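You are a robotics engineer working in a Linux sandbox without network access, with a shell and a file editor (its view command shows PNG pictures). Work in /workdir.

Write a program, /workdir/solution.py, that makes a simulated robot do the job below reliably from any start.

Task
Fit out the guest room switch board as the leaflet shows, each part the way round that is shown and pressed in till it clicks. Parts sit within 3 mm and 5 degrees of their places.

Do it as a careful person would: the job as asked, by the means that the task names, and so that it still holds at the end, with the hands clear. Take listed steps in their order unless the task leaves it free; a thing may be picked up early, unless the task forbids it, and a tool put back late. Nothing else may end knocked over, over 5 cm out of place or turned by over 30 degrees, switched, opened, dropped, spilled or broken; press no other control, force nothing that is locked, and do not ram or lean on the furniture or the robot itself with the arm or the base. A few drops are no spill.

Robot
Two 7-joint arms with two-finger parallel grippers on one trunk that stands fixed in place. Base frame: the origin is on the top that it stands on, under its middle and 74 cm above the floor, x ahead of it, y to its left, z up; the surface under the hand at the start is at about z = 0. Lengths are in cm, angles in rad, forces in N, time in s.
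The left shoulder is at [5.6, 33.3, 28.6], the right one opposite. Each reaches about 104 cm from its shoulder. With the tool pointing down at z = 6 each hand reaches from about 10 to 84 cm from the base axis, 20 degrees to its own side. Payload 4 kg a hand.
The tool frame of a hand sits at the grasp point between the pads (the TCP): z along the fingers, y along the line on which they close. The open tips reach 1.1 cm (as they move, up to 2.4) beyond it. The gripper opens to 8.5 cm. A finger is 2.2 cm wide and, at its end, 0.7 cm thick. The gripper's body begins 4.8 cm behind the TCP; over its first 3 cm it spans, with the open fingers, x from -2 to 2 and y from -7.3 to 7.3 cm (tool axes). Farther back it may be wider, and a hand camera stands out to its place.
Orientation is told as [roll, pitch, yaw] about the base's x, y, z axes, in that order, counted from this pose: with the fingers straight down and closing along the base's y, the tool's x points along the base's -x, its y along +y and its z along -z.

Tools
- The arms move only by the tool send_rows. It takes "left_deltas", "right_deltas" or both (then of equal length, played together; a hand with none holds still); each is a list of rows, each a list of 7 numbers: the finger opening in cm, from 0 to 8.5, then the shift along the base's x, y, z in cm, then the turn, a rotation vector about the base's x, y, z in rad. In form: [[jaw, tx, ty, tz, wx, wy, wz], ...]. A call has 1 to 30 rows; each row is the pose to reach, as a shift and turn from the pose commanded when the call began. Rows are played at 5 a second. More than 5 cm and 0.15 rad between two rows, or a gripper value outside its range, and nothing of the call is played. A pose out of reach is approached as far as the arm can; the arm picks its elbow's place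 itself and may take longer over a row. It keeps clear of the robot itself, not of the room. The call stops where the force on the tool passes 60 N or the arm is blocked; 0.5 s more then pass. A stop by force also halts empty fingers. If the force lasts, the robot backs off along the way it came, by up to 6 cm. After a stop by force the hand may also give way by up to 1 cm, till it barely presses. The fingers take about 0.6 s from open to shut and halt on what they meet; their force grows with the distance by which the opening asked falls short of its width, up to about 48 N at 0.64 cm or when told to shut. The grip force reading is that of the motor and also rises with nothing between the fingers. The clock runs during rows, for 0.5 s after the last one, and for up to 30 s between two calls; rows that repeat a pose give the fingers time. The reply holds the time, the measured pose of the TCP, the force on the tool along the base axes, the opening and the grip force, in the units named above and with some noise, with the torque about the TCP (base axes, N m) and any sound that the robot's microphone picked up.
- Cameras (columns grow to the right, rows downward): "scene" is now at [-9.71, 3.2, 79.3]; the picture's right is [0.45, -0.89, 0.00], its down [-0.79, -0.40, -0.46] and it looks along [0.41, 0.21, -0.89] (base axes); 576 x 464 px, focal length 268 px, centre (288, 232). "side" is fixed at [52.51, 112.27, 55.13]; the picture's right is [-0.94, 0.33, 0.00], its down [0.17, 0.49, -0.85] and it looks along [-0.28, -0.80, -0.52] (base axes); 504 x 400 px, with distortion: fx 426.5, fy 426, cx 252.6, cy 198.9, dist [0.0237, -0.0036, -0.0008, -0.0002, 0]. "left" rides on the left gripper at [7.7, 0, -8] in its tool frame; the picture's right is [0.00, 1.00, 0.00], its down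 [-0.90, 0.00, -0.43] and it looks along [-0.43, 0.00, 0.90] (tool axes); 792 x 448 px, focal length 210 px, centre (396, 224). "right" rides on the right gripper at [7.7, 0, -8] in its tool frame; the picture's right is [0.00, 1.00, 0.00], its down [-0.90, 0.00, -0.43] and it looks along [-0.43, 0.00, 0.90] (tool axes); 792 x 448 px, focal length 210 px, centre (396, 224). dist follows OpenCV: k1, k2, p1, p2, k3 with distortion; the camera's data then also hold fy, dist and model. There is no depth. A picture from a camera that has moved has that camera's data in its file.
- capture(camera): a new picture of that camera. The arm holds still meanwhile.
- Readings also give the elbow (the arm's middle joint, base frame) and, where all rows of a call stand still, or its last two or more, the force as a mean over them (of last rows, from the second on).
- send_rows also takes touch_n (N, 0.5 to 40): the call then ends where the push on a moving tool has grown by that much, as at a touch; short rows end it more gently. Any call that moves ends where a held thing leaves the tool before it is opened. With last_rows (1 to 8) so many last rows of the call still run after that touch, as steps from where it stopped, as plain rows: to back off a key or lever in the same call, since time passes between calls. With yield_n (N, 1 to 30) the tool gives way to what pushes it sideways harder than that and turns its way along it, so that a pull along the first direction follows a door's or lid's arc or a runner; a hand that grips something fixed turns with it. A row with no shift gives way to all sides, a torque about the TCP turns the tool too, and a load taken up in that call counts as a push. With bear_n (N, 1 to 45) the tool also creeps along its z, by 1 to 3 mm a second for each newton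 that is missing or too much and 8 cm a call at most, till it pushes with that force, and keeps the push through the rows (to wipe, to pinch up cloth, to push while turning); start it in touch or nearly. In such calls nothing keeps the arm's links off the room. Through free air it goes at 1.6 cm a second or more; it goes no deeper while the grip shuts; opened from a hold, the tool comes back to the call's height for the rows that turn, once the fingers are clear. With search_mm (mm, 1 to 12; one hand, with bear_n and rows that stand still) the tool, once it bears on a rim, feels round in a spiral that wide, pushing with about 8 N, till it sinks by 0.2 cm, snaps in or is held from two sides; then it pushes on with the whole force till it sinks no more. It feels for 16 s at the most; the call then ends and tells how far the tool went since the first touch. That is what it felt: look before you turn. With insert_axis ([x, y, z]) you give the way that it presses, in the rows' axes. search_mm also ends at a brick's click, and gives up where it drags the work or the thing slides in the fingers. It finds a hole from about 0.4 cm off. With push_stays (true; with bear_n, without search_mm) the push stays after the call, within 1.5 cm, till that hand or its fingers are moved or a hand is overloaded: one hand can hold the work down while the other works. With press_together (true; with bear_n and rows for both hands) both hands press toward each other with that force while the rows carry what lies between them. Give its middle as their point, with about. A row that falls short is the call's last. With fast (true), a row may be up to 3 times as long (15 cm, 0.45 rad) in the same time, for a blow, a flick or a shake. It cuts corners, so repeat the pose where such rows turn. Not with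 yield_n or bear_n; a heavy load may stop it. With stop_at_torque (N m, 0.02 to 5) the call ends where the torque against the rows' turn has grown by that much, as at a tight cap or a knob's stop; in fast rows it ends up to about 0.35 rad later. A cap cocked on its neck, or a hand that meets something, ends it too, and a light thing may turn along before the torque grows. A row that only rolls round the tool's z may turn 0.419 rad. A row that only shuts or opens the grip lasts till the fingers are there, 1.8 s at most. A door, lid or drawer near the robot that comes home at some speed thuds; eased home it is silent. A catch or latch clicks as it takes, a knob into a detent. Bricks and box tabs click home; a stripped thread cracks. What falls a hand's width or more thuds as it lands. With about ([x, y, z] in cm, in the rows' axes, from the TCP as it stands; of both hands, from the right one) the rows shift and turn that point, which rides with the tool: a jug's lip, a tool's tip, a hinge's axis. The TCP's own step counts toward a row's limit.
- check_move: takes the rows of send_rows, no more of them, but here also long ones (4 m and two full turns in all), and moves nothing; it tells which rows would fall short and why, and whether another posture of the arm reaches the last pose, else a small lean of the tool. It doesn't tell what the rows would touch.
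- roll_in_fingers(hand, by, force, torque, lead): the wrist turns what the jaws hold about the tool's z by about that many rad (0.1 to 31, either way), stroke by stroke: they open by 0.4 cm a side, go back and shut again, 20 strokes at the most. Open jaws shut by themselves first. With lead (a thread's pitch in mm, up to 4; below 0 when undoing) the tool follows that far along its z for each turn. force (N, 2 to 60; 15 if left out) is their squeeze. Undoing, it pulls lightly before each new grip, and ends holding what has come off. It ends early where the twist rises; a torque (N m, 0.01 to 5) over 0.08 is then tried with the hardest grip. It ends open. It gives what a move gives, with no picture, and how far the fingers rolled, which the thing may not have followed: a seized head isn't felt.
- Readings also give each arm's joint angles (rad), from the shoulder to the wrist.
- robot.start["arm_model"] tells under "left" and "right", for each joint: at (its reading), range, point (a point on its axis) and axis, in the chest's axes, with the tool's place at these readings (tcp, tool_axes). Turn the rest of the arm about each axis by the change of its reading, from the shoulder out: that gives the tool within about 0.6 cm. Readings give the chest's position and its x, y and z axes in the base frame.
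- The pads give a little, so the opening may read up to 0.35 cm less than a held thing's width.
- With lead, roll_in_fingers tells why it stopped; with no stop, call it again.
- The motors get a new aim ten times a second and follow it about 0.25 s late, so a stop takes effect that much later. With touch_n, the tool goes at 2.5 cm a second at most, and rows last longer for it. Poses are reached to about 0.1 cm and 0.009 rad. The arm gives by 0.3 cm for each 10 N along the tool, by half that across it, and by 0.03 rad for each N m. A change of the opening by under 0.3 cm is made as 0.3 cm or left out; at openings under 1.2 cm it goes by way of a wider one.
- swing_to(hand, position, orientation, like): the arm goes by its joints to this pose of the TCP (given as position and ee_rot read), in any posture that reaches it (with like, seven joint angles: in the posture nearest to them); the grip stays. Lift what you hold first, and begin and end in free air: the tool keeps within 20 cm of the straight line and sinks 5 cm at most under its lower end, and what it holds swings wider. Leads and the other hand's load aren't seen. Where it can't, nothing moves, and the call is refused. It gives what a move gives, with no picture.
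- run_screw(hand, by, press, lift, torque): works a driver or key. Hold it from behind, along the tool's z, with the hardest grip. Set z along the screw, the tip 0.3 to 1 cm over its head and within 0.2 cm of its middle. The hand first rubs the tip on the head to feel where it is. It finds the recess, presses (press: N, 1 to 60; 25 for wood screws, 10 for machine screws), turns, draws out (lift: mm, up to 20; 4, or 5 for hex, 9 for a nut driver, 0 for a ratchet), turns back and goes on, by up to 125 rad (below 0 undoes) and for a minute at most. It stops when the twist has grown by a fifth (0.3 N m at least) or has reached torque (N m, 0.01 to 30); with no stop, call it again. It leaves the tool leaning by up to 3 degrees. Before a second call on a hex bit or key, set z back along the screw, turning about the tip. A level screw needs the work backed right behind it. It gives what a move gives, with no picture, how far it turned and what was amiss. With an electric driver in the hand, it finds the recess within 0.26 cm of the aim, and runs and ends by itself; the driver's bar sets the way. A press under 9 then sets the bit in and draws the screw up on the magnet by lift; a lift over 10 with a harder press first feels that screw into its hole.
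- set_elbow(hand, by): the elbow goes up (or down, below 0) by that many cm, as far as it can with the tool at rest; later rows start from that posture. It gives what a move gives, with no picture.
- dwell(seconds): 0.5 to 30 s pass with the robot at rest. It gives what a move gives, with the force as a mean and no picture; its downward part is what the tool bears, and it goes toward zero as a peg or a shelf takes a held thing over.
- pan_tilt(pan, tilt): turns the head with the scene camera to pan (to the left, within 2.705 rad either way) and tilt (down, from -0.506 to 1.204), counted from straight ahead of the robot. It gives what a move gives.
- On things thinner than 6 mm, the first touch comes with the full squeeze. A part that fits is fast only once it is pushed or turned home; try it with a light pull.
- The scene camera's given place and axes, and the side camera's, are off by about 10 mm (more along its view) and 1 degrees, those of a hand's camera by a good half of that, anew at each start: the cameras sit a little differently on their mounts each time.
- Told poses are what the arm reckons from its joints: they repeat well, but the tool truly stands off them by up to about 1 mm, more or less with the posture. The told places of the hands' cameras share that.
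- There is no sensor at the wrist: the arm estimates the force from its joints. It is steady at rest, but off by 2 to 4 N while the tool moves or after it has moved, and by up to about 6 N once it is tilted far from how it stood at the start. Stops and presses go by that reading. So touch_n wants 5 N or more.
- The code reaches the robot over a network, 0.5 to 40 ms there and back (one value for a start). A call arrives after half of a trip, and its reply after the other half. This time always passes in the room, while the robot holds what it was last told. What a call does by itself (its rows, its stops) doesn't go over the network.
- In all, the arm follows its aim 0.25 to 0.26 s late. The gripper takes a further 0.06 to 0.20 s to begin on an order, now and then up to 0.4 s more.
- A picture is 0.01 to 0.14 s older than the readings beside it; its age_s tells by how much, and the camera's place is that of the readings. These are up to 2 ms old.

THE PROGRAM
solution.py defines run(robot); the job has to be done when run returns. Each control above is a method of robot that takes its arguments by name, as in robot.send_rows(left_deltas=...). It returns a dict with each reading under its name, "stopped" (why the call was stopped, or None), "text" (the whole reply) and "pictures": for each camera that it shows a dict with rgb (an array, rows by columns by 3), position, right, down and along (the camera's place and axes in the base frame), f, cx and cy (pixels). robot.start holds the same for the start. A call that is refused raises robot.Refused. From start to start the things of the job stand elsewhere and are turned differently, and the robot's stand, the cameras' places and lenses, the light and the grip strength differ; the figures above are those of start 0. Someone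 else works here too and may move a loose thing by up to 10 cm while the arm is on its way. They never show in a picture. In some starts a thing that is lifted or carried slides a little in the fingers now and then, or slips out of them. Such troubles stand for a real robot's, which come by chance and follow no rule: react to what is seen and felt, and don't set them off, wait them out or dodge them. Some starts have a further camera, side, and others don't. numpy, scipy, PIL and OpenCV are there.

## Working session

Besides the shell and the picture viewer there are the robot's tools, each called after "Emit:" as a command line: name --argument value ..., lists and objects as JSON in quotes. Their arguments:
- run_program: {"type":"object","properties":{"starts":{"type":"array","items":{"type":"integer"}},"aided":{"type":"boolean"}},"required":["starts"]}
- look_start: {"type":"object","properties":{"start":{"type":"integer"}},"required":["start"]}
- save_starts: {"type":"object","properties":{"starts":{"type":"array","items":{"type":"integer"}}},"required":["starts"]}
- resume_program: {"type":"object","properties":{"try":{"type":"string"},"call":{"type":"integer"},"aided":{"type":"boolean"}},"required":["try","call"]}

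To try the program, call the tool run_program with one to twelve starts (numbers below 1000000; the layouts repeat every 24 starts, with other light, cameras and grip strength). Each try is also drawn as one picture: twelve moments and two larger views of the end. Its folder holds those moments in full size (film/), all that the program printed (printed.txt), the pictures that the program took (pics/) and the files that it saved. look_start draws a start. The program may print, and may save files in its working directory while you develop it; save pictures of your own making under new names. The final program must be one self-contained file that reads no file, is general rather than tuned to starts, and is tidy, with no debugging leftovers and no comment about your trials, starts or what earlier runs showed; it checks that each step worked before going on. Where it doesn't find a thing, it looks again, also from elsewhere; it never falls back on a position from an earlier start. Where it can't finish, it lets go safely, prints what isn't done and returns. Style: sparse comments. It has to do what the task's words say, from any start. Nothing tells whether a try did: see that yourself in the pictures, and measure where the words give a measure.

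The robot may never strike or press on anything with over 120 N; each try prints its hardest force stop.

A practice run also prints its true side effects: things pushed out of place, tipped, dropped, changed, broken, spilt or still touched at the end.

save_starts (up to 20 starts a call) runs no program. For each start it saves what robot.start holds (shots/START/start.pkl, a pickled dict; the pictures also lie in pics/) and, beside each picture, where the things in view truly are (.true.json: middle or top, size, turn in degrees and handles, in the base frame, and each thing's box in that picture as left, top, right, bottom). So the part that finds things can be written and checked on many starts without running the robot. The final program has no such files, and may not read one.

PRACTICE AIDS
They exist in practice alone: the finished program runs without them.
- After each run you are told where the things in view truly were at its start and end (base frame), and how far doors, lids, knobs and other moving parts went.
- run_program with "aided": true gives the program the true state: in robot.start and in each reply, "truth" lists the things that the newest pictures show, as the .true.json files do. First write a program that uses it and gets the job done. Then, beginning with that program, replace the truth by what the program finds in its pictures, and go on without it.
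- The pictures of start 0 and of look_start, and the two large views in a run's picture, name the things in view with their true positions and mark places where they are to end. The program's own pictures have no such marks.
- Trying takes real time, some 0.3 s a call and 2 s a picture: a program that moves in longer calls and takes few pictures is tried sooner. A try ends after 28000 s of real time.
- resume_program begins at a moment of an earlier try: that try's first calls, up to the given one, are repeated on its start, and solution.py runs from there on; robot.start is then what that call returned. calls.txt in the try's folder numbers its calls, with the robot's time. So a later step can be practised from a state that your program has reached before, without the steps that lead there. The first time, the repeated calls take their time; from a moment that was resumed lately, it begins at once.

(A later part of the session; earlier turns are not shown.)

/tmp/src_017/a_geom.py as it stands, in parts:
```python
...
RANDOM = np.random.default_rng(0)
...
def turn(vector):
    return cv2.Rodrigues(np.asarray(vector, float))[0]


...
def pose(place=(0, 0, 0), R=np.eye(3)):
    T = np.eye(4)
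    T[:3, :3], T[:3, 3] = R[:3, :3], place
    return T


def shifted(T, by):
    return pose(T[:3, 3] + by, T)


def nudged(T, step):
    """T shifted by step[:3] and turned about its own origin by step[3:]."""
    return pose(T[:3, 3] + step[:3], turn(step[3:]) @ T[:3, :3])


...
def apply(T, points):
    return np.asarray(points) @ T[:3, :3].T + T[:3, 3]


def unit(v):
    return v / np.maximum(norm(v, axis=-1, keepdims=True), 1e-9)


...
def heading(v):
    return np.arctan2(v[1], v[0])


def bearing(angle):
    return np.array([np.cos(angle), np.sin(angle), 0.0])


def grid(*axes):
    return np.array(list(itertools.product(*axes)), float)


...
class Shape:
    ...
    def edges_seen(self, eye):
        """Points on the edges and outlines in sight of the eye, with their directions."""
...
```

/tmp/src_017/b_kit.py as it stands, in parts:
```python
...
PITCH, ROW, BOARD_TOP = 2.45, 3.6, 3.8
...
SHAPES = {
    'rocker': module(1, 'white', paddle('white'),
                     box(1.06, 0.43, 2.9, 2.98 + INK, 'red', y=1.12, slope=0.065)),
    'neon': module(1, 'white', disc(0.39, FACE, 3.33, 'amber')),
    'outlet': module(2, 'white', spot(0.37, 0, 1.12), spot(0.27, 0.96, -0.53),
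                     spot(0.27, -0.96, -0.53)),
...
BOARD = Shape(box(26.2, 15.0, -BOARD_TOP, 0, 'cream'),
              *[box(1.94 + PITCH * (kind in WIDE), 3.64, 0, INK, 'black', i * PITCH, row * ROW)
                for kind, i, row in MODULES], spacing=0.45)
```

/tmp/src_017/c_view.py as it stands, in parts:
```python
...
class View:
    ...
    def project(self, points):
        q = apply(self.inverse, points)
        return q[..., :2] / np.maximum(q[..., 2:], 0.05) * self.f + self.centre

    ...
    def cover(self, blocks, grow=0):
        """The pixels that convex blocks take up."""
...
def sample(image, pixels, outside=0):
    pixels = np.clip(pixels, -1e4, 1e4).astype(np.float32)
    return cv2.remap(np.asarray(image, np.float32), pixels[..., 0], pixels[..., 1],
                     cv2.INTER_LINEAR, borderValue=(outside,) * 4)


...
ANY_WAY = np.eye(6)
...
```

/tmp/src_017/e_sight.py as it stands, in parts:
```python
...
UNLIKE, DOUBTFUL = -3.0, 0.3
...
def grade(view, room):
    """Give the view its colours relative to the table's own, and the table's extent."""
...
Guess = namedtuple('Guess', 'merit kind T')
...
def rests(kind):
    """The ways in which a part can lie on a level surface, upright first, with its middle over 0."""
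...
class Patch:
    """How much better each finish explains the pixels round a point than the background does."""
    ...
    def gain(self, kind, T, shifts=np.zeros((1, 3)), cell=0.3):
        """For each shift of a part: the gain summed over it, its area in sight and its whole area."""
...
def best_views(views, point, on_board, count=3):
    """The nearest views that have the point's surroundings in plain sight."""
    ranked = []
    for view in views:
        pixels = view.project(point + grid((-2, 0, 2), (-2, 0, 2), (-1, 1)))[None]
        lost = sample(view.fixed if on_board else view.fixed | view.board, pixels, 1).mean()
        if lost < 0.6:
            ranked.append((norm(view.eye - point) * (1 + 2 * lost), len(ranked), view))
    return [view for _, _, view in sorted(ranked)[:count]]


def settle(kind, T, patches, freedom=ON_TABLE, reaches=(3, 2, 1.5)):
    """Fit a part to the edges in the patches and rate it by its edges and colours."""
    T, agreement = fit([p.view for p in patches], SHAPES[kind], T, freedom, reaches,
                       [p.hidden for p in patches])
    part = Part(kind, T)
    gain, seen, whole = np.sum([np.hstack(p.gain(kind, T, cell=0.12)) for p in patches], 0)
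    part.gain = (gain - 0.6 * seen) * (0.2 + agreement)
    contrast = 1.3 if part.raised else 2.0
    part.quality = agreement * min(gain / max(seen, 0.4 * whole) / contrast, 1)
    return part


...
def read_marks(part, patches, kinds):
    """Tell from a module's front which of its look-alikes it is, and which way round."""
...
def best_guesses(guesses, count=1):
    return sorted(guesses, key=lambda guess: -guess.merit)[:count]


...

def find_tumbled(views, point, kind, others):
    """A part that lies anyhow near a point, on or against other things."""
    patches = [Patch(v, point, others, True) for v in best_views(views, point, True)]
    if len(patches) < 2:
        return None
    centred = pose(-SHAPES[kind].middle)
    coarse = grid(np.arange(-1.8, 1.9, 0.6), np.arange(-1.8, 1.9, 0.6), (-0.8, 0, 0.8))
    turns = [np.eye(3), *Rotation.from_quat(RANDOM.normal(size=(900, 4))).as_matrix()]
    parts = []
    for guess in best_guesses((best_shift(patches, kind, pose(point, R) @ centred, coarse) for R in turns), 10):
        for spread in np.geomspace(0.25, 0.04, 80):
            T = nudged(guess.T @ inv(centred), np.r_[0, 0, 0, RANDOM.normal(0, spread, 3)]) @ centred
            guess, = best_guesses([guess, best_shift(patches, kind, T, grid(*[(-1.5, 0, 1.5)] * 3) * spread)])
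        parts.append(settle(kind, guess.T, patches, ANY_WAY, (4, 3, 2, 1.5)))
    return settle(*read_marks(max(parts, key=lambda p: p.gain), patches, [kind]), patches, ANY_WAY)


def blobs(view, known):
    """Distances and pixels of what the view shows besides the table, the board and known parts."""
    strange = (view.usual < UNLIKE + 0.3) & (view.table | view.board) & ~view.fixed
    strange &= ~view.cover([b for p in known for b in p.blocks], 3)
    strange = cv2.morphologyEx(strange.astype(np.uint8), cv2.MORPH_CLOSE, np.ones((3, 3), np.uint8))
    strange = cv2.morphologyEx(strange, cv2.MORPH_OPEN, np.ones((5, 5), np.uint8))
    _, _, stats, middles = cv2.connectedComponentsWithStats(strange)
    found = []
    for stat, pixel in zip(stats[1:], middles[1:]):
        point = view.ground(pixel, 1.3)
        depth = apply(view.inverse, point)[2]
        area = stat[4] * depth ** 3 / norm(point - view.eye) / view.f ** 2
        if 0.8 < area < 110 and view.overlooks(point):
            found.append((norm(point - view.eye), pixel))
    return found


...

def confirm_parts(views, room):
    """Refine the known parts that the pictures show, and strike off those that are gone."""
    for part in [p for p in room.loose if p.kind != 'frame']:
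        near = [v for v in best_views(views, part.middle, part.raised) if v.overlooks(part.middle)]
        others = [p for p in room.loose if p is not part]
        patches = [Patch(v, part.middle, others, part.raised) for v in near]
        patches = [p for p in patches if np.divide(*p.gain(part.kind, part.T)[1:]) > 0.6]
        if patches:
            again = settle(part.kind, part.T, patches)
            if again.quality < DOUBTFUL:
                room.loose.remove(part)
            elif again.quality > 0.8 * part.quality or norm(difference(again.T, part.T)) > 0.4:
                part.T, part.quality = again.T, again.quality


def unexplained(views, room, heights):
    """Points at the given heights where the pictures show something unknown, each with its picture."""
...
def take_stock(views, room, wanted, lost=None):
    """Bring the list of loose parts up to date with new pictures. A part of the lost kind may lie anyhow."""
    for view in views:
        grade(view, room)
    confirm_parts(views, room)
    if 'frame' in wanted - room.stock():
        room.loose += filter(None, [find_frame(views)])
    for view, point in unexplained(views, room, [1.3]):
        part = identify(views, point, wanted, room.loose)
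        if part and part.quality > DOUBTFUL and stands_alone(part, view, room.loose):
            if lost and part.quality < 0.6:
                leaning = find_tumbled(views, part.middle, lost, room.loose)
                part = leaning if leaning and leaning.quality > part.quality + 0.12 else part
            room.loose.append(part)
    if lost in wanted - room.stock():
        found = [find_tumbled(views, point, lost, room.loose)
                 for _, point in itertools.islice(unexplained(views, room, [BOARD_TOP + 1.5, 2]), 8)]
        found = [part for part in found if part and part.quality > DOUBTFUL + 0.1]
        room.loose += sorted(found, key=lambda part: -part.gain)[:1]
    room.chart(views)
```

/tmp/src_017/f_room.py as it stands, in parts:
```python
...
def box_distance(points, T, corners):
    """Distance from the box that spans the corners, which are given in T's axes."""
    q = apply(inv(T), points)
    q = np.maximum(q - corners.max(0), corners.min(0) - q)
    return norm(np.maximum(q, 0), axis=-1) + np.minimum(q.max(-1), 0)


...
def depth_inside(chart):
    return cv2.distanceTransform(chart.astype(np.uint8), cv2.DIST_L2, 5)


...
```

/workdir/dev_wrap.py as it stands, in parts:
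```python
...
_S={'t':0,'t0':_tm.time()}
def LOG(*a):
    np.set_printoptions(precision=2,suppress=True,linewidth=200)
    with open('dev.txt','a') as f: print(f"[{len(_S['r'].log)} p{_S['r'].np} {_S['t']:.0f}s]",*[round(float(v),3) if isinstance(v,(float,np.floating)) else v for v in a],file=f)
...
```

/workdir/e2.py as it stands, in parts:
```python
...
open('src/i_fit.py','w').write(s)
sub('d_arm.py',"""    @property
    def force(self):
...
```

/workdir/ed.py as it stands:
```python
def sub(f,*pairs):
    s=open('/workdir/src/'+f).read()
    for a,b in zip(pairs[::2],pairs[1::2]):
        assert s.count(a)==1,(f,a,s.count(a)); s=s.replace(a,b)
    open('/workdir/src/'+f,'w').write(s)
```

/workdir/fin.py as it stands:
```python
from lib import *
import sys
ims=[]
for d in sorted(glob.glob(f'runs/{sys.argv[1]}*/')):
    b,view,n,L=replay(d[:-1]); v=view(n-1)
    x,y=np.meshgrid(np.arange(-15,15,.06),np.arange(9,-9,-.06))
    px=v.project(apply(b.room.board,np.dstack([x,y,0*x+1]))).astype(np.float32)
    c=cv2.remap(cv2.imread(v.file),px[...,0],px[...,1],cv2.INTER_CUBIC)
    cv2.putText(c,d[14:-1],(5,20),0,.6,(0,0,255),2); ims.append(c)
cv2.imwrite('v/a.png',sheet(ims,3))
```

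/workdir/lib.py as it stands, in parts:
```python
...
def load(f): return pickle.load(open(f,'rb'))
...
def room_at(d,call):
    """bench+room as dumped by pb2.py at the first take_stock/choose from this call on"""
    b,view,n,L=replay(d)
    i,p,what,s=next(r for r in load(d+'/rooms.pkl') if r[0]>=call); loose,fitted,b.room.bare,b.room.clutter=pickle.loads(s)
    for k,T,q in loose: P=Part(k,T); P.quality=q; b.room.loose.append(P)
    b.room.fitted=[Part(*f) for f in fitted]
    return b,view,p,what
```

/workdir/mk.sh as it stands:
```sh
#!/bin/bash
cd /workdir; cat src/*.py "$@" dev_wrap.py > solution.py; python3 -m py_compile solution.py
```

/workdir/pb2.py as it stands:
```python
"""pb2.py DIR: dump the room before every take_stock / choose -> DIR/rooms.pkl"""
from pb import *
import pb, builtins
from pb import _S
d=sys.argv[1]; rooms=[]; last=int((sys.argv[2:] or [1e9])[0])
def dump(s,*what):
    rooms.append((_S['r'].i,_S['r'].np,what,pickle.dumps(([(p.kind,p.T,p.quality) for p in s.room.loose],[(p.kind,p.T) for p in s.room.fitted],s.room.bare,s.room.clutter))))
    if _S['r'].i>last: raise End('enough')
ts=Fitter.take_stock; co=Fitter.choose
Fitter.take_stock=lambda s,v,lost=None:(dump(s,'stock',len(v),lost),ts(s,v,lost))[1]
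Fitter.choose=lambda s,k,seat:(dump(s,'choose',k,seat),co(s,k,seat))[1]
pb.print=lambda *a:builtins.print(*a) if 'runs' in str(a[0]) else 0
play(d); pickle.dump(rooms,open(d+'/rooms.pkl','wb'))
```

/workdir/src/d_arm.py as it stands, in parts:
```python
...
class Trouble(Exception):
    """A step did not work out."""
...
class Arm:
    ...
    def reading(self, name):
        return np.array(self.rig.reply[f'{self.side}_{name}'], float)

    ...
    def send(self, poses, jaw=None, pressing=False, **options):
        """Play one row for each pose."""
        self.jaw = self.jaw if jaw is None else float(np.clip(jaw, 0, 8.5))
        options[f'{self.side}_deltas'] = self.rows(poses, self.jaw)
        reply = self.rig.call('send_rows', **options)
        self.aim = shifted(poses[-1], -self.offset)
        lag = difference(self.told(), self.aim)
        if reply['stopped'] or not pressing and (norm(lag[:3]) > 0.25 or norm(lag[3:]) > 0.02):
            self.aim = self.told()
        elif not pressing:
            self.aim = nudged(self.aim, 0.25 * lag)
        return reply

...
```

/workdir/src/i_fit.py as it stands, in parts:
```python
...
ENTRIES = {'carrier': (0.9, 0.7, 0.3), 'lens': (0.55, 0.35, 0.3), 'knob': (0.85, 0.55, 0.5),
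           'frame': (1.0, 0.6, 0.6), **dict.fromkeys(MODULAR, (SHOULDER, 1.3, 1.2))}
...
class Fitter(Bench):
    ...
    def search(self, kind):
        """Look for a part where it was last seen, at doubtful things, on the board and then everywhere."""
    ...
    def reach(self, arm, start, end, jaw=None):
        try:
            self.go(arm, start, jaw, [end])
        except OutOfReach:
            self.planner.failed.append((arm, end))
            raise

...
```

View /workdir/v/a.png

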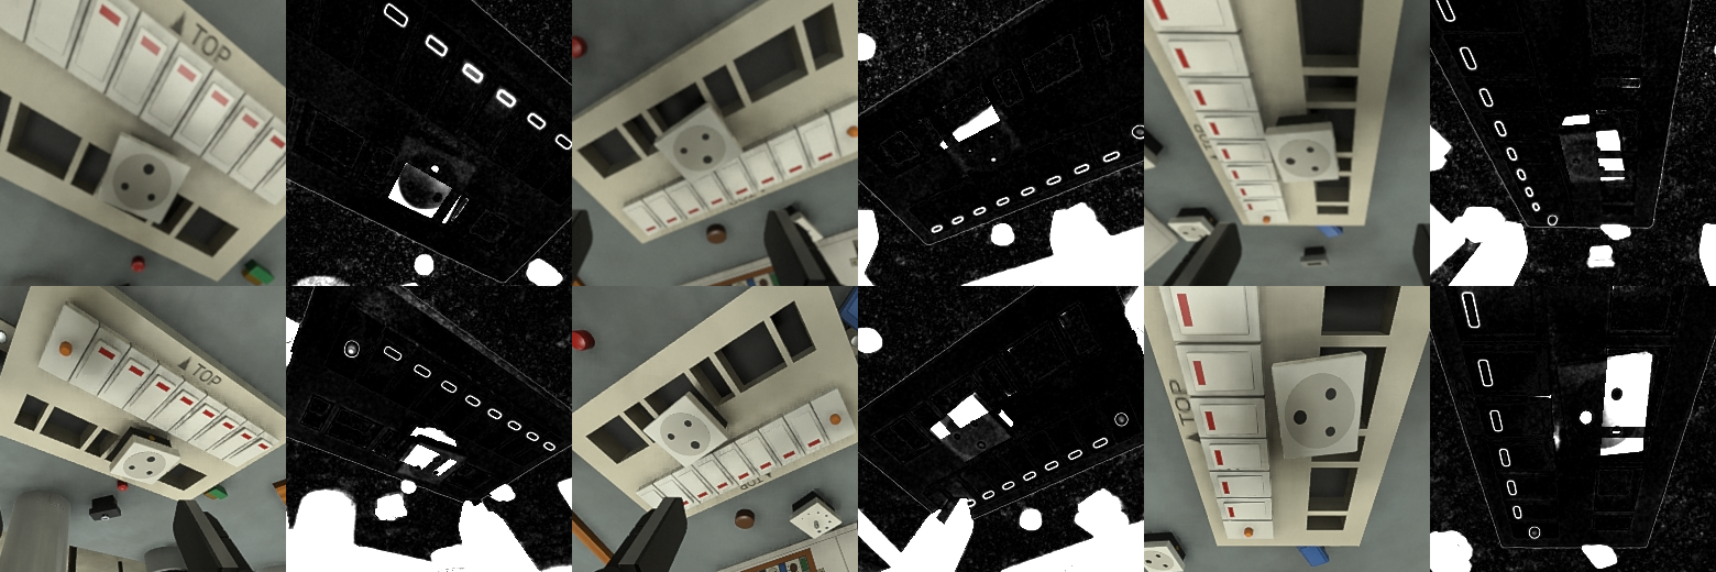

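```bash
cd /workdir && cat > e3.py <<'E'
from ed import sub
s=open('src/e_sight.py').read()
a=s.index("def find_tumbled("); b=s.index("def blobs(")
s=s[:a]+s[b:]
a=s.index("def confirm_parts(")
s=s[:a]+'''# ---------------------------------------------------------------- parts that have fallen

def fresh_edges(view, room):
    """Note how far each pixel is, for eight directions, from an edge that nothing known accounts for."""
    known = (view.fixed | view.cover([b for p in room.loose for b in p.blocks], 3)).astype(np.uint8)
    for shape, T in [(BOARD, room.board)] + [(p.shape, p.T) for p in room.fitted]:
        points, along = shape.edges_seen(apply(inv(T), view.eye))
        dashes = view.project(apply(T, points[:, None] + [[-0.24], [0.24]] * along[:, None]))
        cv2.polylines(known, np.round(dashes.clip(-1e4, 1e4)).astype(np.int32), False, 1, 2)
    edges = (cv2.Canny(view.rgb.astype(np.uint8), 20, 40, L2gradient=True) > 0) & (known == 0)
    dx, dy = cv2.Sobel(view.rgb, -1, 1, 0), cv2.Sobel(view.rgb, -1, 0, 1)
    doubled = np.arctan2(-2 * (dx * dy).sum(2), (dy ** 2 - dx ** 2).sum(2))
    view.fresh = np.array([depth_inside(~edges | (np.cos(doubled - np.pi / 4 * i) < 0.77)) for i in range(8)])
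    view.oddness = edges + 0.15 * (view.usual < UNLIKE + 0.3) * (known == 0)


def odd_places(views, room, count=3):
    """The points on and round the board where the pictures agree most on something unknown."""
    points = apply(room.board, grid(np.arange(-18, 19), np.arange(-11, 12), (1.6 - BOARD_TOP, 1.5)))
    beside = box_distance(points * [1, 1, 0], room.board, BOARD.hulls[0])
    points = points[np.where(points[:, 2] > BOARD_TOP, beside < 1.5, beside > 0.2)]
    votes, seen = 0, 0
    for view in views:
        pixels, sigma = view.project(points)[None], 1.3 * view.f / norm(view.eye - room.board[:3, 3])
        hidden = sample(view.fixed, pixels, 1) + sample(view.board, pixels) * (points[:, 2] < BOARD_TOP)
        votes += np.sqrt(sample(cv2.GaussianBlur(view.oddness, (0, 0), sigma), pixels)) * (hidden < 0.5)
        seen += hidden < 0.5
    odds = (votes / np.maximum(seen, 2))[0]
    for _ in range(count):
        yield points[odds.argmax()]
        odds[norm(points - points[odds.argmax()], axis=1) < 3] = 0


@lru_cache(8000)
def contour(kind, direction):
    return SHAPES[kind].edges_seen(300 * unit(np.array(direction, float)))


def edge_gain(view, kind, T, shifts, slack):
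    """For each shift of a part, by how much fresh edges within slack speak for it."""
    middle = apply(T, SHAPES[kind].middle)
    points, along = contour(kind, tuple(np.round(unit(view.eye - middle) @ T[:3, :3] * 6)))
    points, along = points[::2], along[::2]
    scale = apply(view.inverse, middle)[2] / view.f
    pixels = view.project(apply(T, points))
    dashes = view.project(apply(T, points + 0.44 * along)) - pixels
    moves = view.project(middle + shifts) - view.project(middle) + 0.5
    u, v = (np.clip(pixels[:, i] + moves[:, i, None], 0, view.rgb.shape[1 - i] - 1).astype(int) for i in (0, 1))
    away = view.fresh[np.round(heading(dashes.T) * 8 / np.pi).astype(int) % 8, v, u] * scale
    return (1 / (1 + (away / slack) ** 2) - 0.3) @ norm(dashes, axis=1) * scale


def find_tumbled(views, point, kind, others):
    """A part that lies anyhow near a point, on or against other things."""
    patches = [Patch(v, point, others, True) for v in best_views(views, point, True)]
    if len(patches) < 2:
        return None

    def place(T, shifts, slack):
        merit = sum(p.gain(kind, T, shifts)[0] + 2 * edge_gain(p.view, kind, T, shifts, slack) for p in patches)
        return Guess(merit.max(), kind, shifted(T, shifts[merit.argmax()]))

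    centred = pose(-SHAPES[kind].middle)
    coarse = grid(np.arange(-1.8, 1.9, 0.6), np.arange(-1.8, 1.9, 0.6), (-1.2, -0.4, 0.4, 1.2))
    turns = [turn(Z * yaw) @ rest[:3, :3] for rest in rests(kind) for yaw in np.arange(24) * np.pi / 12]
    turns += list(Rotation.from_quat(RANDOM.normal(size=(700, 4))).as_matrix())
    parts = []
    for guess in best_guesses((place(pose(point, R) @ centred, coarse, 0.45) for R in turns), 12):
        for spread in np.geomspace(0.25, 0.04, 70):
            T = nudged(guess.T @ inv(centred), np.r_[0, 0, 0, RANDOM.normal(0, spread, 3)]) @ centred
            shifts = grid(*[(-1.5, 0, 1.5)] * 3) * spread
            guess, = best_guesses(place(P, shifts, 0.1 + spread) for P in (guess.T, T))
        part = settle(kind, guess.T, patches, ANY_WAY)
        part.gain = place(part.T, np.zeros((1, 3)), 0.12).merit / len(patches)
        parts.append(part)
    best = max(parts, key=lambda p: p.gain)
    part = settle(*read_marks(best, patches, [kind]), patches, ANY_WAY)
    part.gain = best.gain
    return part


# ---------------------------------------------------------------- taking stock

'''+s[a:]
open('src/e_sight.py','w').write(s)
sub('e_sight.py',"""    contrast = 1.3 if part.raised else 2.0
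    part.quality = agreement * min(gain / max(seen, 0.4 * whole) / contrast, 1)
""","""    contrast = gain / max(seen, 0.4 * whole)
    part.quality = agreement * min(0.8 + contrast if part.raised else contrast / 2, 1)
""",
"""                leaning = find_tumbled(views, part.middle, lost, room.loose)
""","""                for v in best_views(views, part.middle, True):
                    fresh_edges(v, room)
                leaning = find_tumbled(views, part.middle, lost, room.loose)
""",
"""        found = [find_tumbled(views, point, lost, room.loose)
                 for _, point in itertools.islice(unexplained(views, room, [BOARD_TOP + 1.5, 2]), 8)]
""","""        for view in views:
            fresh_edges(view, room)
        points = [*odd_places(views, room)] + [point for _, point in itertools.islice(unexplained(views, room, [2]), 3)]
        found = [find_tumbled(views, point, lost, room.loose) for point in points]
""")
E
python3 e3.py; cat > q1.py <<'E'
from lib import *
import time
b,view,p,what=room_at('runs/017_start16',373); r=b.room
for a in (66,69,72):
    V=[grade(view(i),r) for i in range(a,a+3)]
    for v in V: fresh_edges(v,r)
    for pt in odd_places(V,r):
        t=time.time(); P=find_tumbled(V,pt,'outlet',r.loose)
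        if P: print(a,pt.round(1),P.middle.round(2),P.T[2,:3].round(2),round(np.degrees(heading(P.T[:,0]))),'gain',round(P.gain,1),'q',round(P.quality,2),round(time.time()-t,1))
E
python3 q1.py
```

```text
66 [27.1 31.   5.3] [28.28 31.14  5.26] [-0.01 -0.    1.  ] -83 gain 18.7 q 0.29 4.8
66 [28.1 28.   5.3] [28.28 31.14  5.26] [-0.01 -0.    1.  ] -83 gain 18.7 q 0.29 4.2
66 [30.1 32.   5.3] [28.28 31.14  5.26] [-0.01 -0.    1.  ] -83 gain 18.9 q 0.29 3.9
69 [27.1 31.   5.3] [28.34 31.14  5.26] [-0.    0.01  1.  ] -83 gain 37.9 q 0.73 3.8
69 [30.1 33.   5.3] [28.34 31.14  5.26] [-0.    0.01  1.  ] -83 gain 37.9 q 0.73 3.9
69 [27.1 34.   5.3] [28.34 31.14  5.26] [-0.    0.01  1.  ] -83 gain 37.9 q 0.73 4.0
72 [27.1 31.   5.3] [28.32 31.12  5.26] [ 0. -0.  1.] -83 gain 42.6 q 0.9 3.9
72 [30.1 32.   5.3] [28.32 31.12  5.26] [ 0. -0.  1.] -83 gain 42.6 q 0.9 4.0
72 [30.1 29.   5.3] [28.32 31.12  5.26] [ 0. -0.  1.] -83 gain 42.6 q 0.9 3.8
```

```bash
cd /workdir && cat > e4.py <<'E'
from ed import sub
sub('e_sight.py',"min(0.8 + contrast if part.raised else contrast / 2, 1)","min(contrast / 2 + part.raised, 1)",
"""        found = [part for part in found if part and part.quality > DOUBTFUL + 0.1]
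""","""        for p in found: p and LOG('  tumbled?', p.middle, p.T[2, :3], 'gain', p.gain, 'q', p.quality)  #DEV
        found = [part for part in found if part and part.quality > DOUBTFUL + 0.1 and part.gain > 2]
""")
sub('d_arm.py',"""        if reply['stopped'] or not pressing and (norm(lag[:3]) > 0.25 or norm(lag[3:]) > 0.02):
""","""        pressing = pressing or norm(self.reading('ft_force')) > 12
        if reply['stopped'] or not pressing and (norm(lag[:3]) > 0.25 or norm(lag[3:]) > 0.02):
""")
E
python3 e4.py; cat > x_drop.py <<'E'

_ins=Fitter.insert; _done=Counter()
def _drop(self,arm,seat):
    g=_S.setdefault('g',np.random.default_rng(int(abs(self.room.board[0,3])*1e6)))
    k=arm.part.kind; key=len(self.steps)
    if _done[key] or g.random()>{'rocker':.25,'frame':.5,'lens':.8,'knob':.8,'carrier':.6}.get(k,.45): return _ins(self,arm,seat)
    _done[key]+=1
    home=shifted(seat@inv(arm.held),(ENTRIES[k][0]+g.uniform(1.7,3)+2*(k=='frame'))*Z); d=bearing(g.uniform(0,7)); s=g.choice([0,.5,1.5,3,5])
    self.reach(arm,shifted(home,d*(s+3)),home)
    LOG('DROP',k,s)
    arm.send([shifted(home,d*(s+3-1.2*i)) for i in (1,2,3)],arm.opening+1.0)
    arm.send([shifted(arm.goal,3*Z)]); arm.send([arm.goal],0)
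    raise Trouble('test drop')
Fitter.insert=_drop
E
./mk.sh x_drop.py; rm -rf /tmp/src_018; cp -r src /tmp/src_018; cp x_drop.py /tmp/src_018/x_drop.py
for s in 11:97 14:196 16:218 18:144; do grep -B5 "^\[${s#*:} .*TROUBLE" runs/017_start${s%:*}/dev.txt | tail -5| sed 's/  */ /g' | cut -c1-140; done
```

```text
[89 p24 122s] push True 2.26/0 1.81/-1 1.40/-2 1.20/5 0.74/4 0.55/11 0.39/18 0.35/31 -0.04/27 side [ 0.02 -0.02] [-4.9 2.2]
[93 p25 124s] seated 0.003 0.488 [-0.39]
[93 p25 124s] PLAN rocker left direct cost 0.461 at [44.3 55.93 1.61] tilt [0. 0.] jaw 5.86
[96 p26 129s] hover [-0.02 -0.06 0. 0. 0. -0. ] q 0.851 
[97 p26 132s] TROUBLE rocker the fingers met something on the way down
[191 p41 251s] seated -0.056 0.583 [0.03]
[191 p41 251s] PLAN rocker left direct cost 0.502 at [50.76 69.08 1.61] tilt [0. 0.] jaw 5.86
[194 p42 256s] hover [0.02 0.02 0. 0. 0. 0.01] q 0.702 
[196 p42 261s] opening 0.0 4.46
[196 p42 261s] TROUBLE rocker the fingers did not close on it
[214 p45 270s] seated -0.049 0.595 [-0.07]
[214 p45 270s] PLAN rocker left direct cost 1.491 at [21.28 43.95 1.61] tilt [14. 14.] jaw 5.86
[217 p46 275s] hover [-0. 0.02 0. 0. 0. 0.01] q 0.792 
[218 p46 278s] < send_rows stopped in row 6 (left hand): the force on the tool changed by as much as was asked; the commanded pose now lies 
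[218 p46 278s] TROUBLE rocker the fingers met something on the way down
[138 p33 167s] seated 0.03 0.524 [-1.48]
[138 p33 167s] PLAN rocker left direct cost 0.463 at [41.56 60.01 1.61] tilt [0. 0.] jaw 5.86
[142 p34 173s] hover [ 0.02 0.04 0. 0. 0. -0. ] q 0.815 
[144 p34 177s] opening 0.0 4.46
[144 p34 177s] TROUBLE rocker the fingers did not close on it
```

Emit:
run_program --starts '[19,21,23,24,25]' --aided true

```text
start 19: the program ran to its end; ended at 932 s after 541 calls; force stops 0; side effects: none; picture: runs/018_start19/film.png
truly, at the start (base frame, cm): neon indicator middle [31.6, 54.0, 1.2], turned -177.0 degrees; rocker switch middle [32.8, 62.2, 1.4], turned 104.0 degrees; rocker switch middle [16.1, 27.4, 1.4], turned 113.0 degrees; rocker switch middle [15.3, 36.7, 1.4], turned 52.0 degrees; rocker switch middle [24.0, 57.8, 1.4], turned 82.0 degrees; rocker switch middle [7.9, 73.2, 1.4], turned -105.0 degrees; rocker switch middle [20.3, 67.4, 1.4], turned 25.0 degrees; rocker switch middle [47.5, 79.1, 1.4], turned 8.0 degrees; rocker switch middle [39.4, 72.8, 1.4], turned -32.0 degrees; grey fuse holder middle [48.0, 51.4, 1.4], turned 87.0 degrees; fan regulator middle [10.1, 21.2, 1.8], turned -174.0 degrees; blue chime switch middle [17.1, 75.0, 1.4], turned -141.0 degrees; three-pin outlet middle [43.7, 45.4, 1.4], turned 151.0 degrees; black aerial outlet middle [41.0, 55.9, 1.4], turned 39.0 degrees; three-pin outlet middle [44.9, 16.3, 1.4], turned -138.0 degrees; brown fan knob middle [45.2, 33.6, 0.7], turned 163.0 degrees
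truly, at the end (base frame, cm): 
rocker: test drop
Stopped: the rocker is nowhere in sight. Not fitted: rocker, neon, outlet, outlet, fuse holder, regulator, aerial, chime, carrier, lens, knob, frame.

start 21: the program ran to its end; ended at 1967 s after 1297 calls; force stops 0; side effects: none; picture: runs/018_start21/film.png
truly, at the start (base frame, cm): neon indicator middle [45.2, 41.5, 1.2], turned 40.0 degrees; rocker switch middle [44.2, 74.4, 1.4], turned -145.0 degrees; rocker switch middle [32.9, 74.4, 1.4], turned 90.0 degrees; rocker switch middle [35.1, 52.7, 1.4], turned -142.0 degrees; rocker switch middle [23.8, 51.4, 1.4], turned 154.0 degrees; rocker switch middle [19.9, 28.0, 1.4], turned 95.0 degrees; rocker switch middle [55.0, 71.7, 1.4], turned -175.0 degrees; rocker switch middle [12.1, 63.7, 1.4], turned 57.0 degrees; rocker switch middle [43.0, 62.5, 1.4], turned 70.0 degrees; grey fuse holder middle [25.6, 65.3, 1.4], turned 106.0 degrees; fan regulator middle [45.3, 5.0, 1.8], turned 9.0 degrees; blue chime switch middle [28.2, 59.3, 1.4], turned 132.0 degrees; three-pin outlet middle [42.5, 33.7, 1.4], turned 88.0 degrees; black aerial outlet middle [36.3, 61.6, 1.4], turned -109.0 degrees; three-pin outlet middle [17.6, 14.6, 1.4], turned 54.0 degrees; brown fan knob middle [42.9, 19.2, 0.7], turned -49.0 degrees
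truly, at the end (base frame, cm): neon indicator middle [33.6, 41.8, 3.7], turned 91.0 degrees; rocker switch middle [33.6, 32.0, 3.4], turned -90.0 degrees; rocker switch middle [33.6, 27.1, 3.4], turned -90.0 degrees; rocker switch middle [33.6, 22.2, 3.4], turned -90.0 degrees; rocker switch middle [33.7, 36.9, 3.4], turned -90.0 degrees; rocker switch middle [33.7, 39.3, 3.4], turned -90.0 degrees; rocker switch middle [33.6, 34.4, 3.4], turned -90.0 degrees; rocker switch middle [33.6, 29.5, 3.4], turned -90.0 degrees; rocker switch middle [33.6, 24.6, 3.4], turned -90.0 degrees; grey fuse holder middle [26.4, 41.8, 3.4], turned 90.0 degrees; fan regulator middle [26.4, 38.1, 3.8], turned -90.0 degrees; blue chime switch middle [26.4, 34.4, 3.4], turned -90.0 degrees; three-pin outlet middle [26.4, 23.4, 3.4], turned -90.0 degrees; black aerial outlet middle [26.4, 27.1, 3.4], turned 90.0 degrees; three-pin outlet middle [26.4, 30.8, 3.4], turned -90.0 degrees; brown fan knob middle [26.4, 38.1, 5.5], turned -27.0 degrees
rocker: the place is out of reach
rocker: the fingers did not close on it
rocker: test drop
neon: the place is out of reach
outlet: test drop
fuse holder: test drop
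regulator: the place is out of reach
carrier: test drop
lens: test drop
lens: the arm fell short
lens: the fingers met something on the way down
frame: test drop
frame: there is no way to take hold of it
frame: there is no way to take hold of it
frame: there is no way to take hold of it
frame: there is no way to take hold of it
frame: there is no way to take hold of it
frame: there is no way to take hold of it
frame: there is no way to take hold of it
frame: there is no way to take hold of it
frame: there is no way to take hold of it
frame: there is no way to take hold of it
frame: there is no way to take hold of it
frame: there is no way to take hold of it
frame: there is no way to take hold of it
frame: there is no way to take hold of it
frame: there is no way to take hold of it
frame: there is no way to take hold of it
frame: there is no way to take hold of it
Stopped: the frame could not be fitted. Not fitted: frame.

start 23: the program ran to its end; ended at 1466 s after 993 calls; force stops 0; side effects: none; picture: runs/018_start23/film.png
truly, at the start (base frame, cm): neon indicator middle [20.7, 63.2, 1.2], turned 47.0 degrees; rocker switch middle [52.3, 58.0, 1.4], turned 165.0 degrees; rocker switch middle [40.7, 44.0, 1.4], turned 140.0 degrees; rocker switch middle [20.1, 43.2, 1.4], turned -62.0 degrees; rocker switch middle [19.4, 35.2, 1.4], turned 32.0 degrees; rocker switch middle [43.9, 28.5, 1.4], turned -108.0 degrees; rocker switch middle [46.3, 60.0, 1.4], turned 116.0 degrees; rocker switch middle [36.5, 63.2, 1.4], turned 0.0 degrees; rocker switch middle [33.3, 54.9, 1.4], turned 72.0 degrees; grey fuse holder middle [12.1, 62.6, 1.4], turned -173.0 degrees; fan regulator middle [10.9, 17.8, 1.8], turned 17.0 degrees; blue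 chime switch middle [13.4, 27.9, 1.4], turned 105.0 degrees; three-pin outlet middle [26.5, 49.3, 1.4], turned -5.0 degrees; black aerial outlet middle [26.7, 40.9, 1.4], turned -169.0 degrees; three-pin outlet middle [43.5, 17.1, 1.4], turned 61.0 degrees; brown fan knob middle [30.5, 3.0, 0.7], turned -18.0 degrees
truly, at the end (base frame, cm): neon indicator middle [33.6, 31.8, 3.7], turned 90.0 degrees; rocker switch middle [33.6, 24.4, 3.4], turned -90.0 degrees; rocker switch middle [33.6, 14.6, 3.4], turned -90.0 degrees; rocker switch middle [33.6, 26.9, 3.4], turned -90.0 degrees; rocker switch middle [33.6, 29.3, 3.4], turned -90.0 degrees; rocker switch middle [33.6, 12.2, 3.4], turned -90.0 degrees; rocker switch middle [33.6, 22.0, 3.4], turned -90.0 degrees; rocker switch middle [33.6, 17.1, 3.4], turned -90.0 degrees; rocker switch middle [33.6, 19.5, 3.4], turned -90.0 degrees; grey fuse holder middle [26.4, 31.8, 3.4], turned -90.0 degrees; fan regulator middle [26.4, 28.1, 3.8], turned -90.0 degrees; blue chime switch middle [26.4, 24.4, 3.4], turned -90.0 degrees; three-pin outlet middle [26.4, 13.4, 3.4], turned -90.0 degrees; black aerial outlet middle [26.4, 17.1, 3.4], turned 90.0 degrees; three-pin outlet middle [26.4, 20.8, 3.4], turned -90.0 degrees; brown fan knob middle [26.4, 28.1, 5.5], turned 13.0 degrees
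rocker: the fingers did not close on it
rocker: test drop
rocker: test drop
rocker: test drop
outlet: test drop
regulator: the place is out of reach
chime: test drop
lens: test drop

start 24: the program ran to its end; ended at 2437 s after 1304 calls; force stops 0; side effects: none; picture: runs/018_start24/film.png
truly, at the start (base frame, cm): neon indicator middle [53.8, 54.8, 1.2], turned 61.0 degrees; rocker switch middle [24.0, 60.7, 1.4], turned -168.0 degrees; rocker switch middle [15.0, 39.7, 1.4], turned 124.0 degrees; rocker switch middle [30.1, 60.8, 1.4], turned -7.0 degrees; rocker switch middle [14.4, 26.9, 1.4], turned -19.0 degrees; rocker switch middle [33.6, 49.5, 1.4], turned -22.0 degrees; rocker switch middle [34.0, 55.5, 1.4], turned 94.0 degrees; rocker switch middle [50.1, 66.8, 1.4], turned 111.0 degrees; rocker switch middle [21.7, 43.4, 1.4], turned 152.0 degrees; grey fuse holder middle [44.2, 20.0, 1.4], turned 101.0 degrees; fan regulator middle [11.8, 16.8, 1.8], turned -156.0 degrees; blue chime switch middle [14.8, 48.9, 1.4], turned -150.0 degrees; three-pin outlet middle [40.5, 48.0, 1.4], turned 16.0 degrees; black aerial outlet middle [24.0, 74.8, 1.4], turned -124.0 degrees; three-pin outlet middle [41.0, 39.7, 1.4], turned 18.0 degrees; brown fan knob middle [19.2, 3.5, 0.7], turned 99.0 degrees
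truly, at the end (base frame, cm): neon indicator middle [26.0, 28.1, 4.1], turned 79.0 degrees; rocker switch middle [33.6, 12.2, 3.4], turned -90.0 degrees; rocker switch middle [33.6, 26.9, 3.4], turned -90.0 degrees; rocker switch middle [33.6, 17.1, 3.4], turned -90.0 degrees; rocker switch middle [33.6, 22.0, 3.4], turned -90.0 degrees; rocker switch middle [33.6, 14.6, 3.4], turned -90.0 degrees; rocker switch middle [33.6, 29.3, 3.4], turned -90.0 degrees; rocker switch middle [33.6, 19.5, 3.4], turned -90.0 degrees; rocker switch middle [33.6, 24.5, 3.4], turned -90.0 degrees; grey fuse holder middle [44.2, 20.0, 1.4], turned 101.0 degrees; fan regulator middle [11.8, 16.8, 1.8], turned -156.0 degrees; blue chime switch middle [14.8, 48.9, 1.4], turned -150.0 degrees; three-pin outlet middle [40.5, 48.0, 1.4], turned 16.0 degrees; black aerial outlet middle [24.0, 74.8, 1.4], turned -124.0 degrees; three-pin outlet middle [41.0, 39.7, 1.4], turned 18.0 degrees; brown fan knob middle [19.2, 3.5, 0.7], turned 99.0 degrees
rocker: test drop
rocker: test drop
rocker: the place is out of reach
neon: test drop
neon: there is no way to take hold of it
neon: the arm fell short
neon: there is no way to take hold of it
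neon: there is no way to take hold of it
neon: there is no way to take hold of it
neon: there is no way to take hold of it
neon: there is no way to take hold of it
neon: there is no way to take hold of it
neon: there is no way to take hold of it
neon: there is no way to take hold of it
neon: there is no way to take hold of it
neon: there is no way to take hold of it
Stopped: the neon could not be fitted. Not fitted: neon, outlet, outlet, fuse holder, regulator, aerial, chime, carrier, lens, knob, frame.

start 25: the program ran to its end; ended at 1078 s after 637 calls; force stops 0; side effects: none; picture: runs/018_start25/film.png
truly, at the start (base frame, cm): neon indicator middle [15.3, 69.8, 1.2], turned 19.0 degrees; rocker switch middle [33.2, 56.6, 1.4], turned 108.0 degrees; rocker switch middle [27.5, 65.1, 1.4], turned -83.0 degrees; rocker switch middle [23.9, 49.2, 1.4], turned -70.0 degrees; rocker switch middle [35.7, 50.8, 1.4], turned 138.0 degrees; rocker switch middle [7.5, 47.2, 1.4], turned -105.0 degrees; rocker switch middle [40.6, 59.2, 1.4], turned -84.0 degrees; rocker switch middle [44.2, 63.9, 1.4], turned -90.0 degrees; rocker switch middle [42.1, 50.4, 1.4], turned -34.0 degrees; grey fuse holder middle [34.7, 65.5, 1.4], turned 171.0 degrees; fan regulator middle [43.3, 33.8, 1.8], turned 90.0 degrees; blue chime switch middle [20.4, 62.8, 1.4], turned -178.0 degrees; three-pin outlet middle [47.4, 41.3, 1.4], turned -176.0 degrees; black aerial outlet middle [15.9, 39.4, 1.4], turned -94.0 degrees; three-pin outlet middle [16.7, 30.4, 1.4], turned -39.0 degrees; brown fan knob middle [43.3, 24.3, 0.7], turned -7.0 degrees
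truly, at the end (base frame, cm): 
rocker: stopped in row 14 (left hand): the held thing left the tool; the commanded pose is now the measured one
Stopped: the rocker is nowhere in sight. Not fitted: rocker, neon, outlet, outlet, fuse holder, regulator, aerial, chime, carrier, lens, knob, frame.
```

```bash
cd /workdir; ./mk.sh; python3 fin.py 018; for s in 19 25; do awk '/TROUBLE/{f=1} f' runs/018_start$s/dev.txt | sed 's/  */ /g' | grep -v 'set_elbow\|detour' | cut -c1-120 | head -10; done; grep 'new neon' runs/018_start24/dev.txt | sed 's/  */ /g' | cut -c1-100 | head -8;  grep 'new frame' runs/018_start21/dev.txt | sed 's/  */ /g' | cut -c1-100 | head -3
```

```text
[154 p35 211s] TROUBLE rocker test drop
[156 p35 214s] search rocker [33.09 29.35 2.5 ]
[168 p38 234s] tumbled? [34.16 32.96 5.08] [-0.32 -0.23 -0.92] gain 16.829 q 0.501
[168 p38 234s] tumbled? [34.16 32.96 5.08] [-0.32 -0.23 -0.92] gain 16.583 q 0.503
[168 p38 234s] tumbled? [34.16 32.96 5.08] [-0.32 -0.23 -0.92] gain 16.698 q 0.507
[168 p38 234s] new rocker [34.16 32.96 5.08] [-0.32 -0.23 -0.92] 0.501
[168 p38 234s] PLAN rocker left [36.33 11.45] cost 10.005 at [34.16 32.96 5.08] tilt [0. 0.] jaw 4.672
[172 p39 259s] hover [-0.01 0. 0. -0. -0. 0. ] q 0.474 
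[175 p40 263s] grasped op -0.852 off [ 0. -0. 0.04] ag 0.169
[183 p40 270s] push down 1.19/0 0.91/0 0.67/-1 0.30/-0 0.00/0 side [0.01 0.02] [-0.3 -0.5]
[190 p43 232s] TROUBLE rocker stopped in row 14 (left hand): the held thing left the tool; the commanded pose is now the
[194 p43 238s] search rocker [33.02 56.63 2.5 ]
[206 p46 260s] tumbled? [38.06 38.35 7.85] [-0.93 0.34 -0.15] gain -15.441 q -0.125
[206 p46 260s] tumbled? [43.58 42.97 5.96] [-0.75 0.44 0.49] gain -12.825 q 0.0
[206 p46 260s] tumbled? [37.51 35.22 6.14] [ 0.94 -0.15 -0.29] gain -18.605 q -0.15
[206 p46 260s] new fuse holder [39.4 47.85 1.32] [-0. 0. -1.] 0.697
[206 p46 260s] search rocker [29.96 38.02 3.8 ]
[219 p49 288s] tumbled? [35.41 30.06 3.93] [ 0.5 -0.2 0.84] gain -18.184 q 0.161
[219 p49 288s] tumbled? [33.82 36.24 1.83] [-0.36 -0.91 0.21] gain -26.064 q -0.423
[219 p49 288s] tumbled? [34.05 29.04 3.69] [0.33 0.23 0.92] gain -17.823 q 0.292
[514 p84 754s] new neon [25.8 28.12 4.06] [-0.33 0.53 -0.78] 0.401
[624 p114 940s] new neon [25.84 28.16 4.22] [ 0.33 -0.53 -0.78] 0.429
[741 p145 1143s] new neon [25.85 28.15 4.19] [-0.33 0.53 -0.78] 0.417
[860 p176 1356s] new neon [25.85 28.13 4.19] [-0.32 0.53 -0.78] 0.438
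[919 p188 1486s] new neon [25.93 28.12 4.07] [-0.15 -0.59 -0.8 ] 0.462
[959 p197 1587s] new neon [25.92 28.11 4.07] [ 0.14 0.59 -0.8 ] 0.46
[999 p206 1685s] new neon [25.93 28.13 4.04] [ 0.14 0.59 -0.8 ] 0.476
[1041 p215 1785s] new neon [25.94 28.11 4.06] [-0.15 -0.58 -0.8 ] 0.443
[1066 p170 1542s] new frame [21.52 33.02 3.88] [ 0. -0.45 0.89] 0.869
[1080 p173 1568s] new frame [21.51 33.03 3.88] [ 0. -0.45 0.89] 0.885
[1093 p176 1591s] new frame [21.51 33.02 3.88] [ 0. -0.45 0.89] 0.874
```

View /workdir/v/a.png

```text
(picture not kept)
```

```bash
cd /workdir; for s in 21 24; do grep -B4 -A5 'TROUBLE.*fell short' runs/018_start$s/dev.txt | sed 's/  */ /g' | cut -c1-140; done;  grep -h -B2 'TROUBLE.*out of reach' runs/018_start21/dev.txt | sed 's/  */ /g' | cut -c1-260 | head -6; cat > q1.py <<'E'
from lib import *
import re
for s0 in (21,24):
  d=f'runs/018_start{s0}'; L=load(d+'/log.pkl'); n=int(re.search(r'\[(\d+) .*TROUBLE.*fell short',open(d+'/dev.txt').read())[1])
  for i in range(n-3,n+1):
    m,k,r=L['log'][i]
    for s in ('left','right'):
      if s+'_deltas' in k and m=='send_rows': print(i+1,s,len(k[s+'_deltas']),np.round(k[s+'_deltas'][-1],1),r[s+'_position'],r[s+'_ft_force'],np.round(r[s+'_joint angles'],2),r['stopped'])
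E
python3 q1.py; (for a in "19 260" "25 220" "24 1050" "21 1085"; do set -- $a; echo runs/018_start$1 $2; done | SRC=/tmp/src_018 OMP_NUM_THREADS=1 nohup xargs -P2 -L1 python3 pb2.py > /tmp/pb2.log 2>&1 &)
```

```text
[860 p138 1214s] new lens [34.78 43.84 4.62] [-0.94 0.33 0.04] 0.825
[860 p138 1214s] PLAN lens left [38.54 53.86] cost 9.093 at [34.78 43.84 4.62] tilt [0. 0.] jaw 3.243
[863 p139 1229s] hover [-0.02 0.05 0. -0. -0. -0.07] q 0.783 
[866 p140 1233s] grasped op -0.043 off [0. 0. 0.16] ag 0.333
[867 p140 1234s] TROUBLE lens the arm fell short
[874 p140 1240s] push down 1.19/0 0.93/-0 0.58/0 0.50/3 0.47/10 side [0.11 0.01] [-0.2 -0.9]
[875 p140 1240s] set down [ 0.12 -0. 0.48]
[877 p140 1243s] PLAN lens left [38.53 53.82] cost 9.034 at [34.8 43.86 4.62] tilt [0. 0.] jaw 3.256
[880 p141 1250s] hover [-0.07 -0.09 0. -0. 0. 0.17] q 0.444 
[881 p141 1254s] < send_rows stopped in row 8 (left hand): the force on the tool changed by as much as was asked; the commanded pose now lie
[860 p176 1356s] new neon [25.85 28.13 4.19] [-0.32 0.53 -0.78] 0.438
[860 p176 1356s] PLAN neon right [ 1.93 16.45] cost 10.701 at [25.85 28.13 4.19] tilt [0. 0.] jaw 6.411
[863 p177 1380s] hover [ 0.11 -0.02 0. -0. 0. 0.01] q 0.381 
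[866 p178 1384s] grasped op -2.561 off [ 0. -0. 0.44] ag 0.132
[867 p178 1385s] TROUBLE neon the arm fell short
[874 p178 1391s] push down 1.14/0 0.93/0 0.59/-1 0.39/-0 0.02/0 side [-0.01 -0.01] [0.5 0.3]
[874 p178 1391s] set down [-0.01 -0.01 0.02]
[876 p178 1393s] PLAN neon right [ 1.93 16.46] cost 10.875 at [25.96 28.1 4.19] tilt [0. 0.] jaw 6.424
[879 p179 1401s] gone neon [25.96 28.1 4.19]
[879 p179 1401s] search neon [25.96 28.1 4.19]
[81 p23 115s] detour
[83 p23 118s] detour
[83 p23 118s] TROUBLE rocker the place is out of reach
--
[410 p72 574s] detour
[412 p72 575s] detour
865 left 1 [ 0.  0.  0. -0. -0. -0. -0.] [35.37, 43.76, 6.69] [5.6, -2.2, 0.8] [-0.7   0.5  -0.45  2.27  0.48  0.45  1.78] None
867 left 3 [ 0.  -0.6  0.1  2.4  0.   0.  -0. ] [34.3, 43.94, 9.02] [-1.8, 2.5, -0.4] [-0.75  0.44 -0.51  2.25  0.42  0.56  1.84] None
865 right 1 [ 0. -0.  0. -0.  0. -0. -0.] [26.02, 28.11, 6.22] [1.0, -0.2, 5.6] [ 1.38  1.03  0.32  1.   -0.3   1.16 -1.34] None
867 right 3 [ 0. -0. -0.  2. -0. -0. -0.] [25.9, 28.04, 7.77] [2.3, 1.9, -1.4] [ 1.39  1.    0.32  1.   -0.29  1.17 -1.35] None
```

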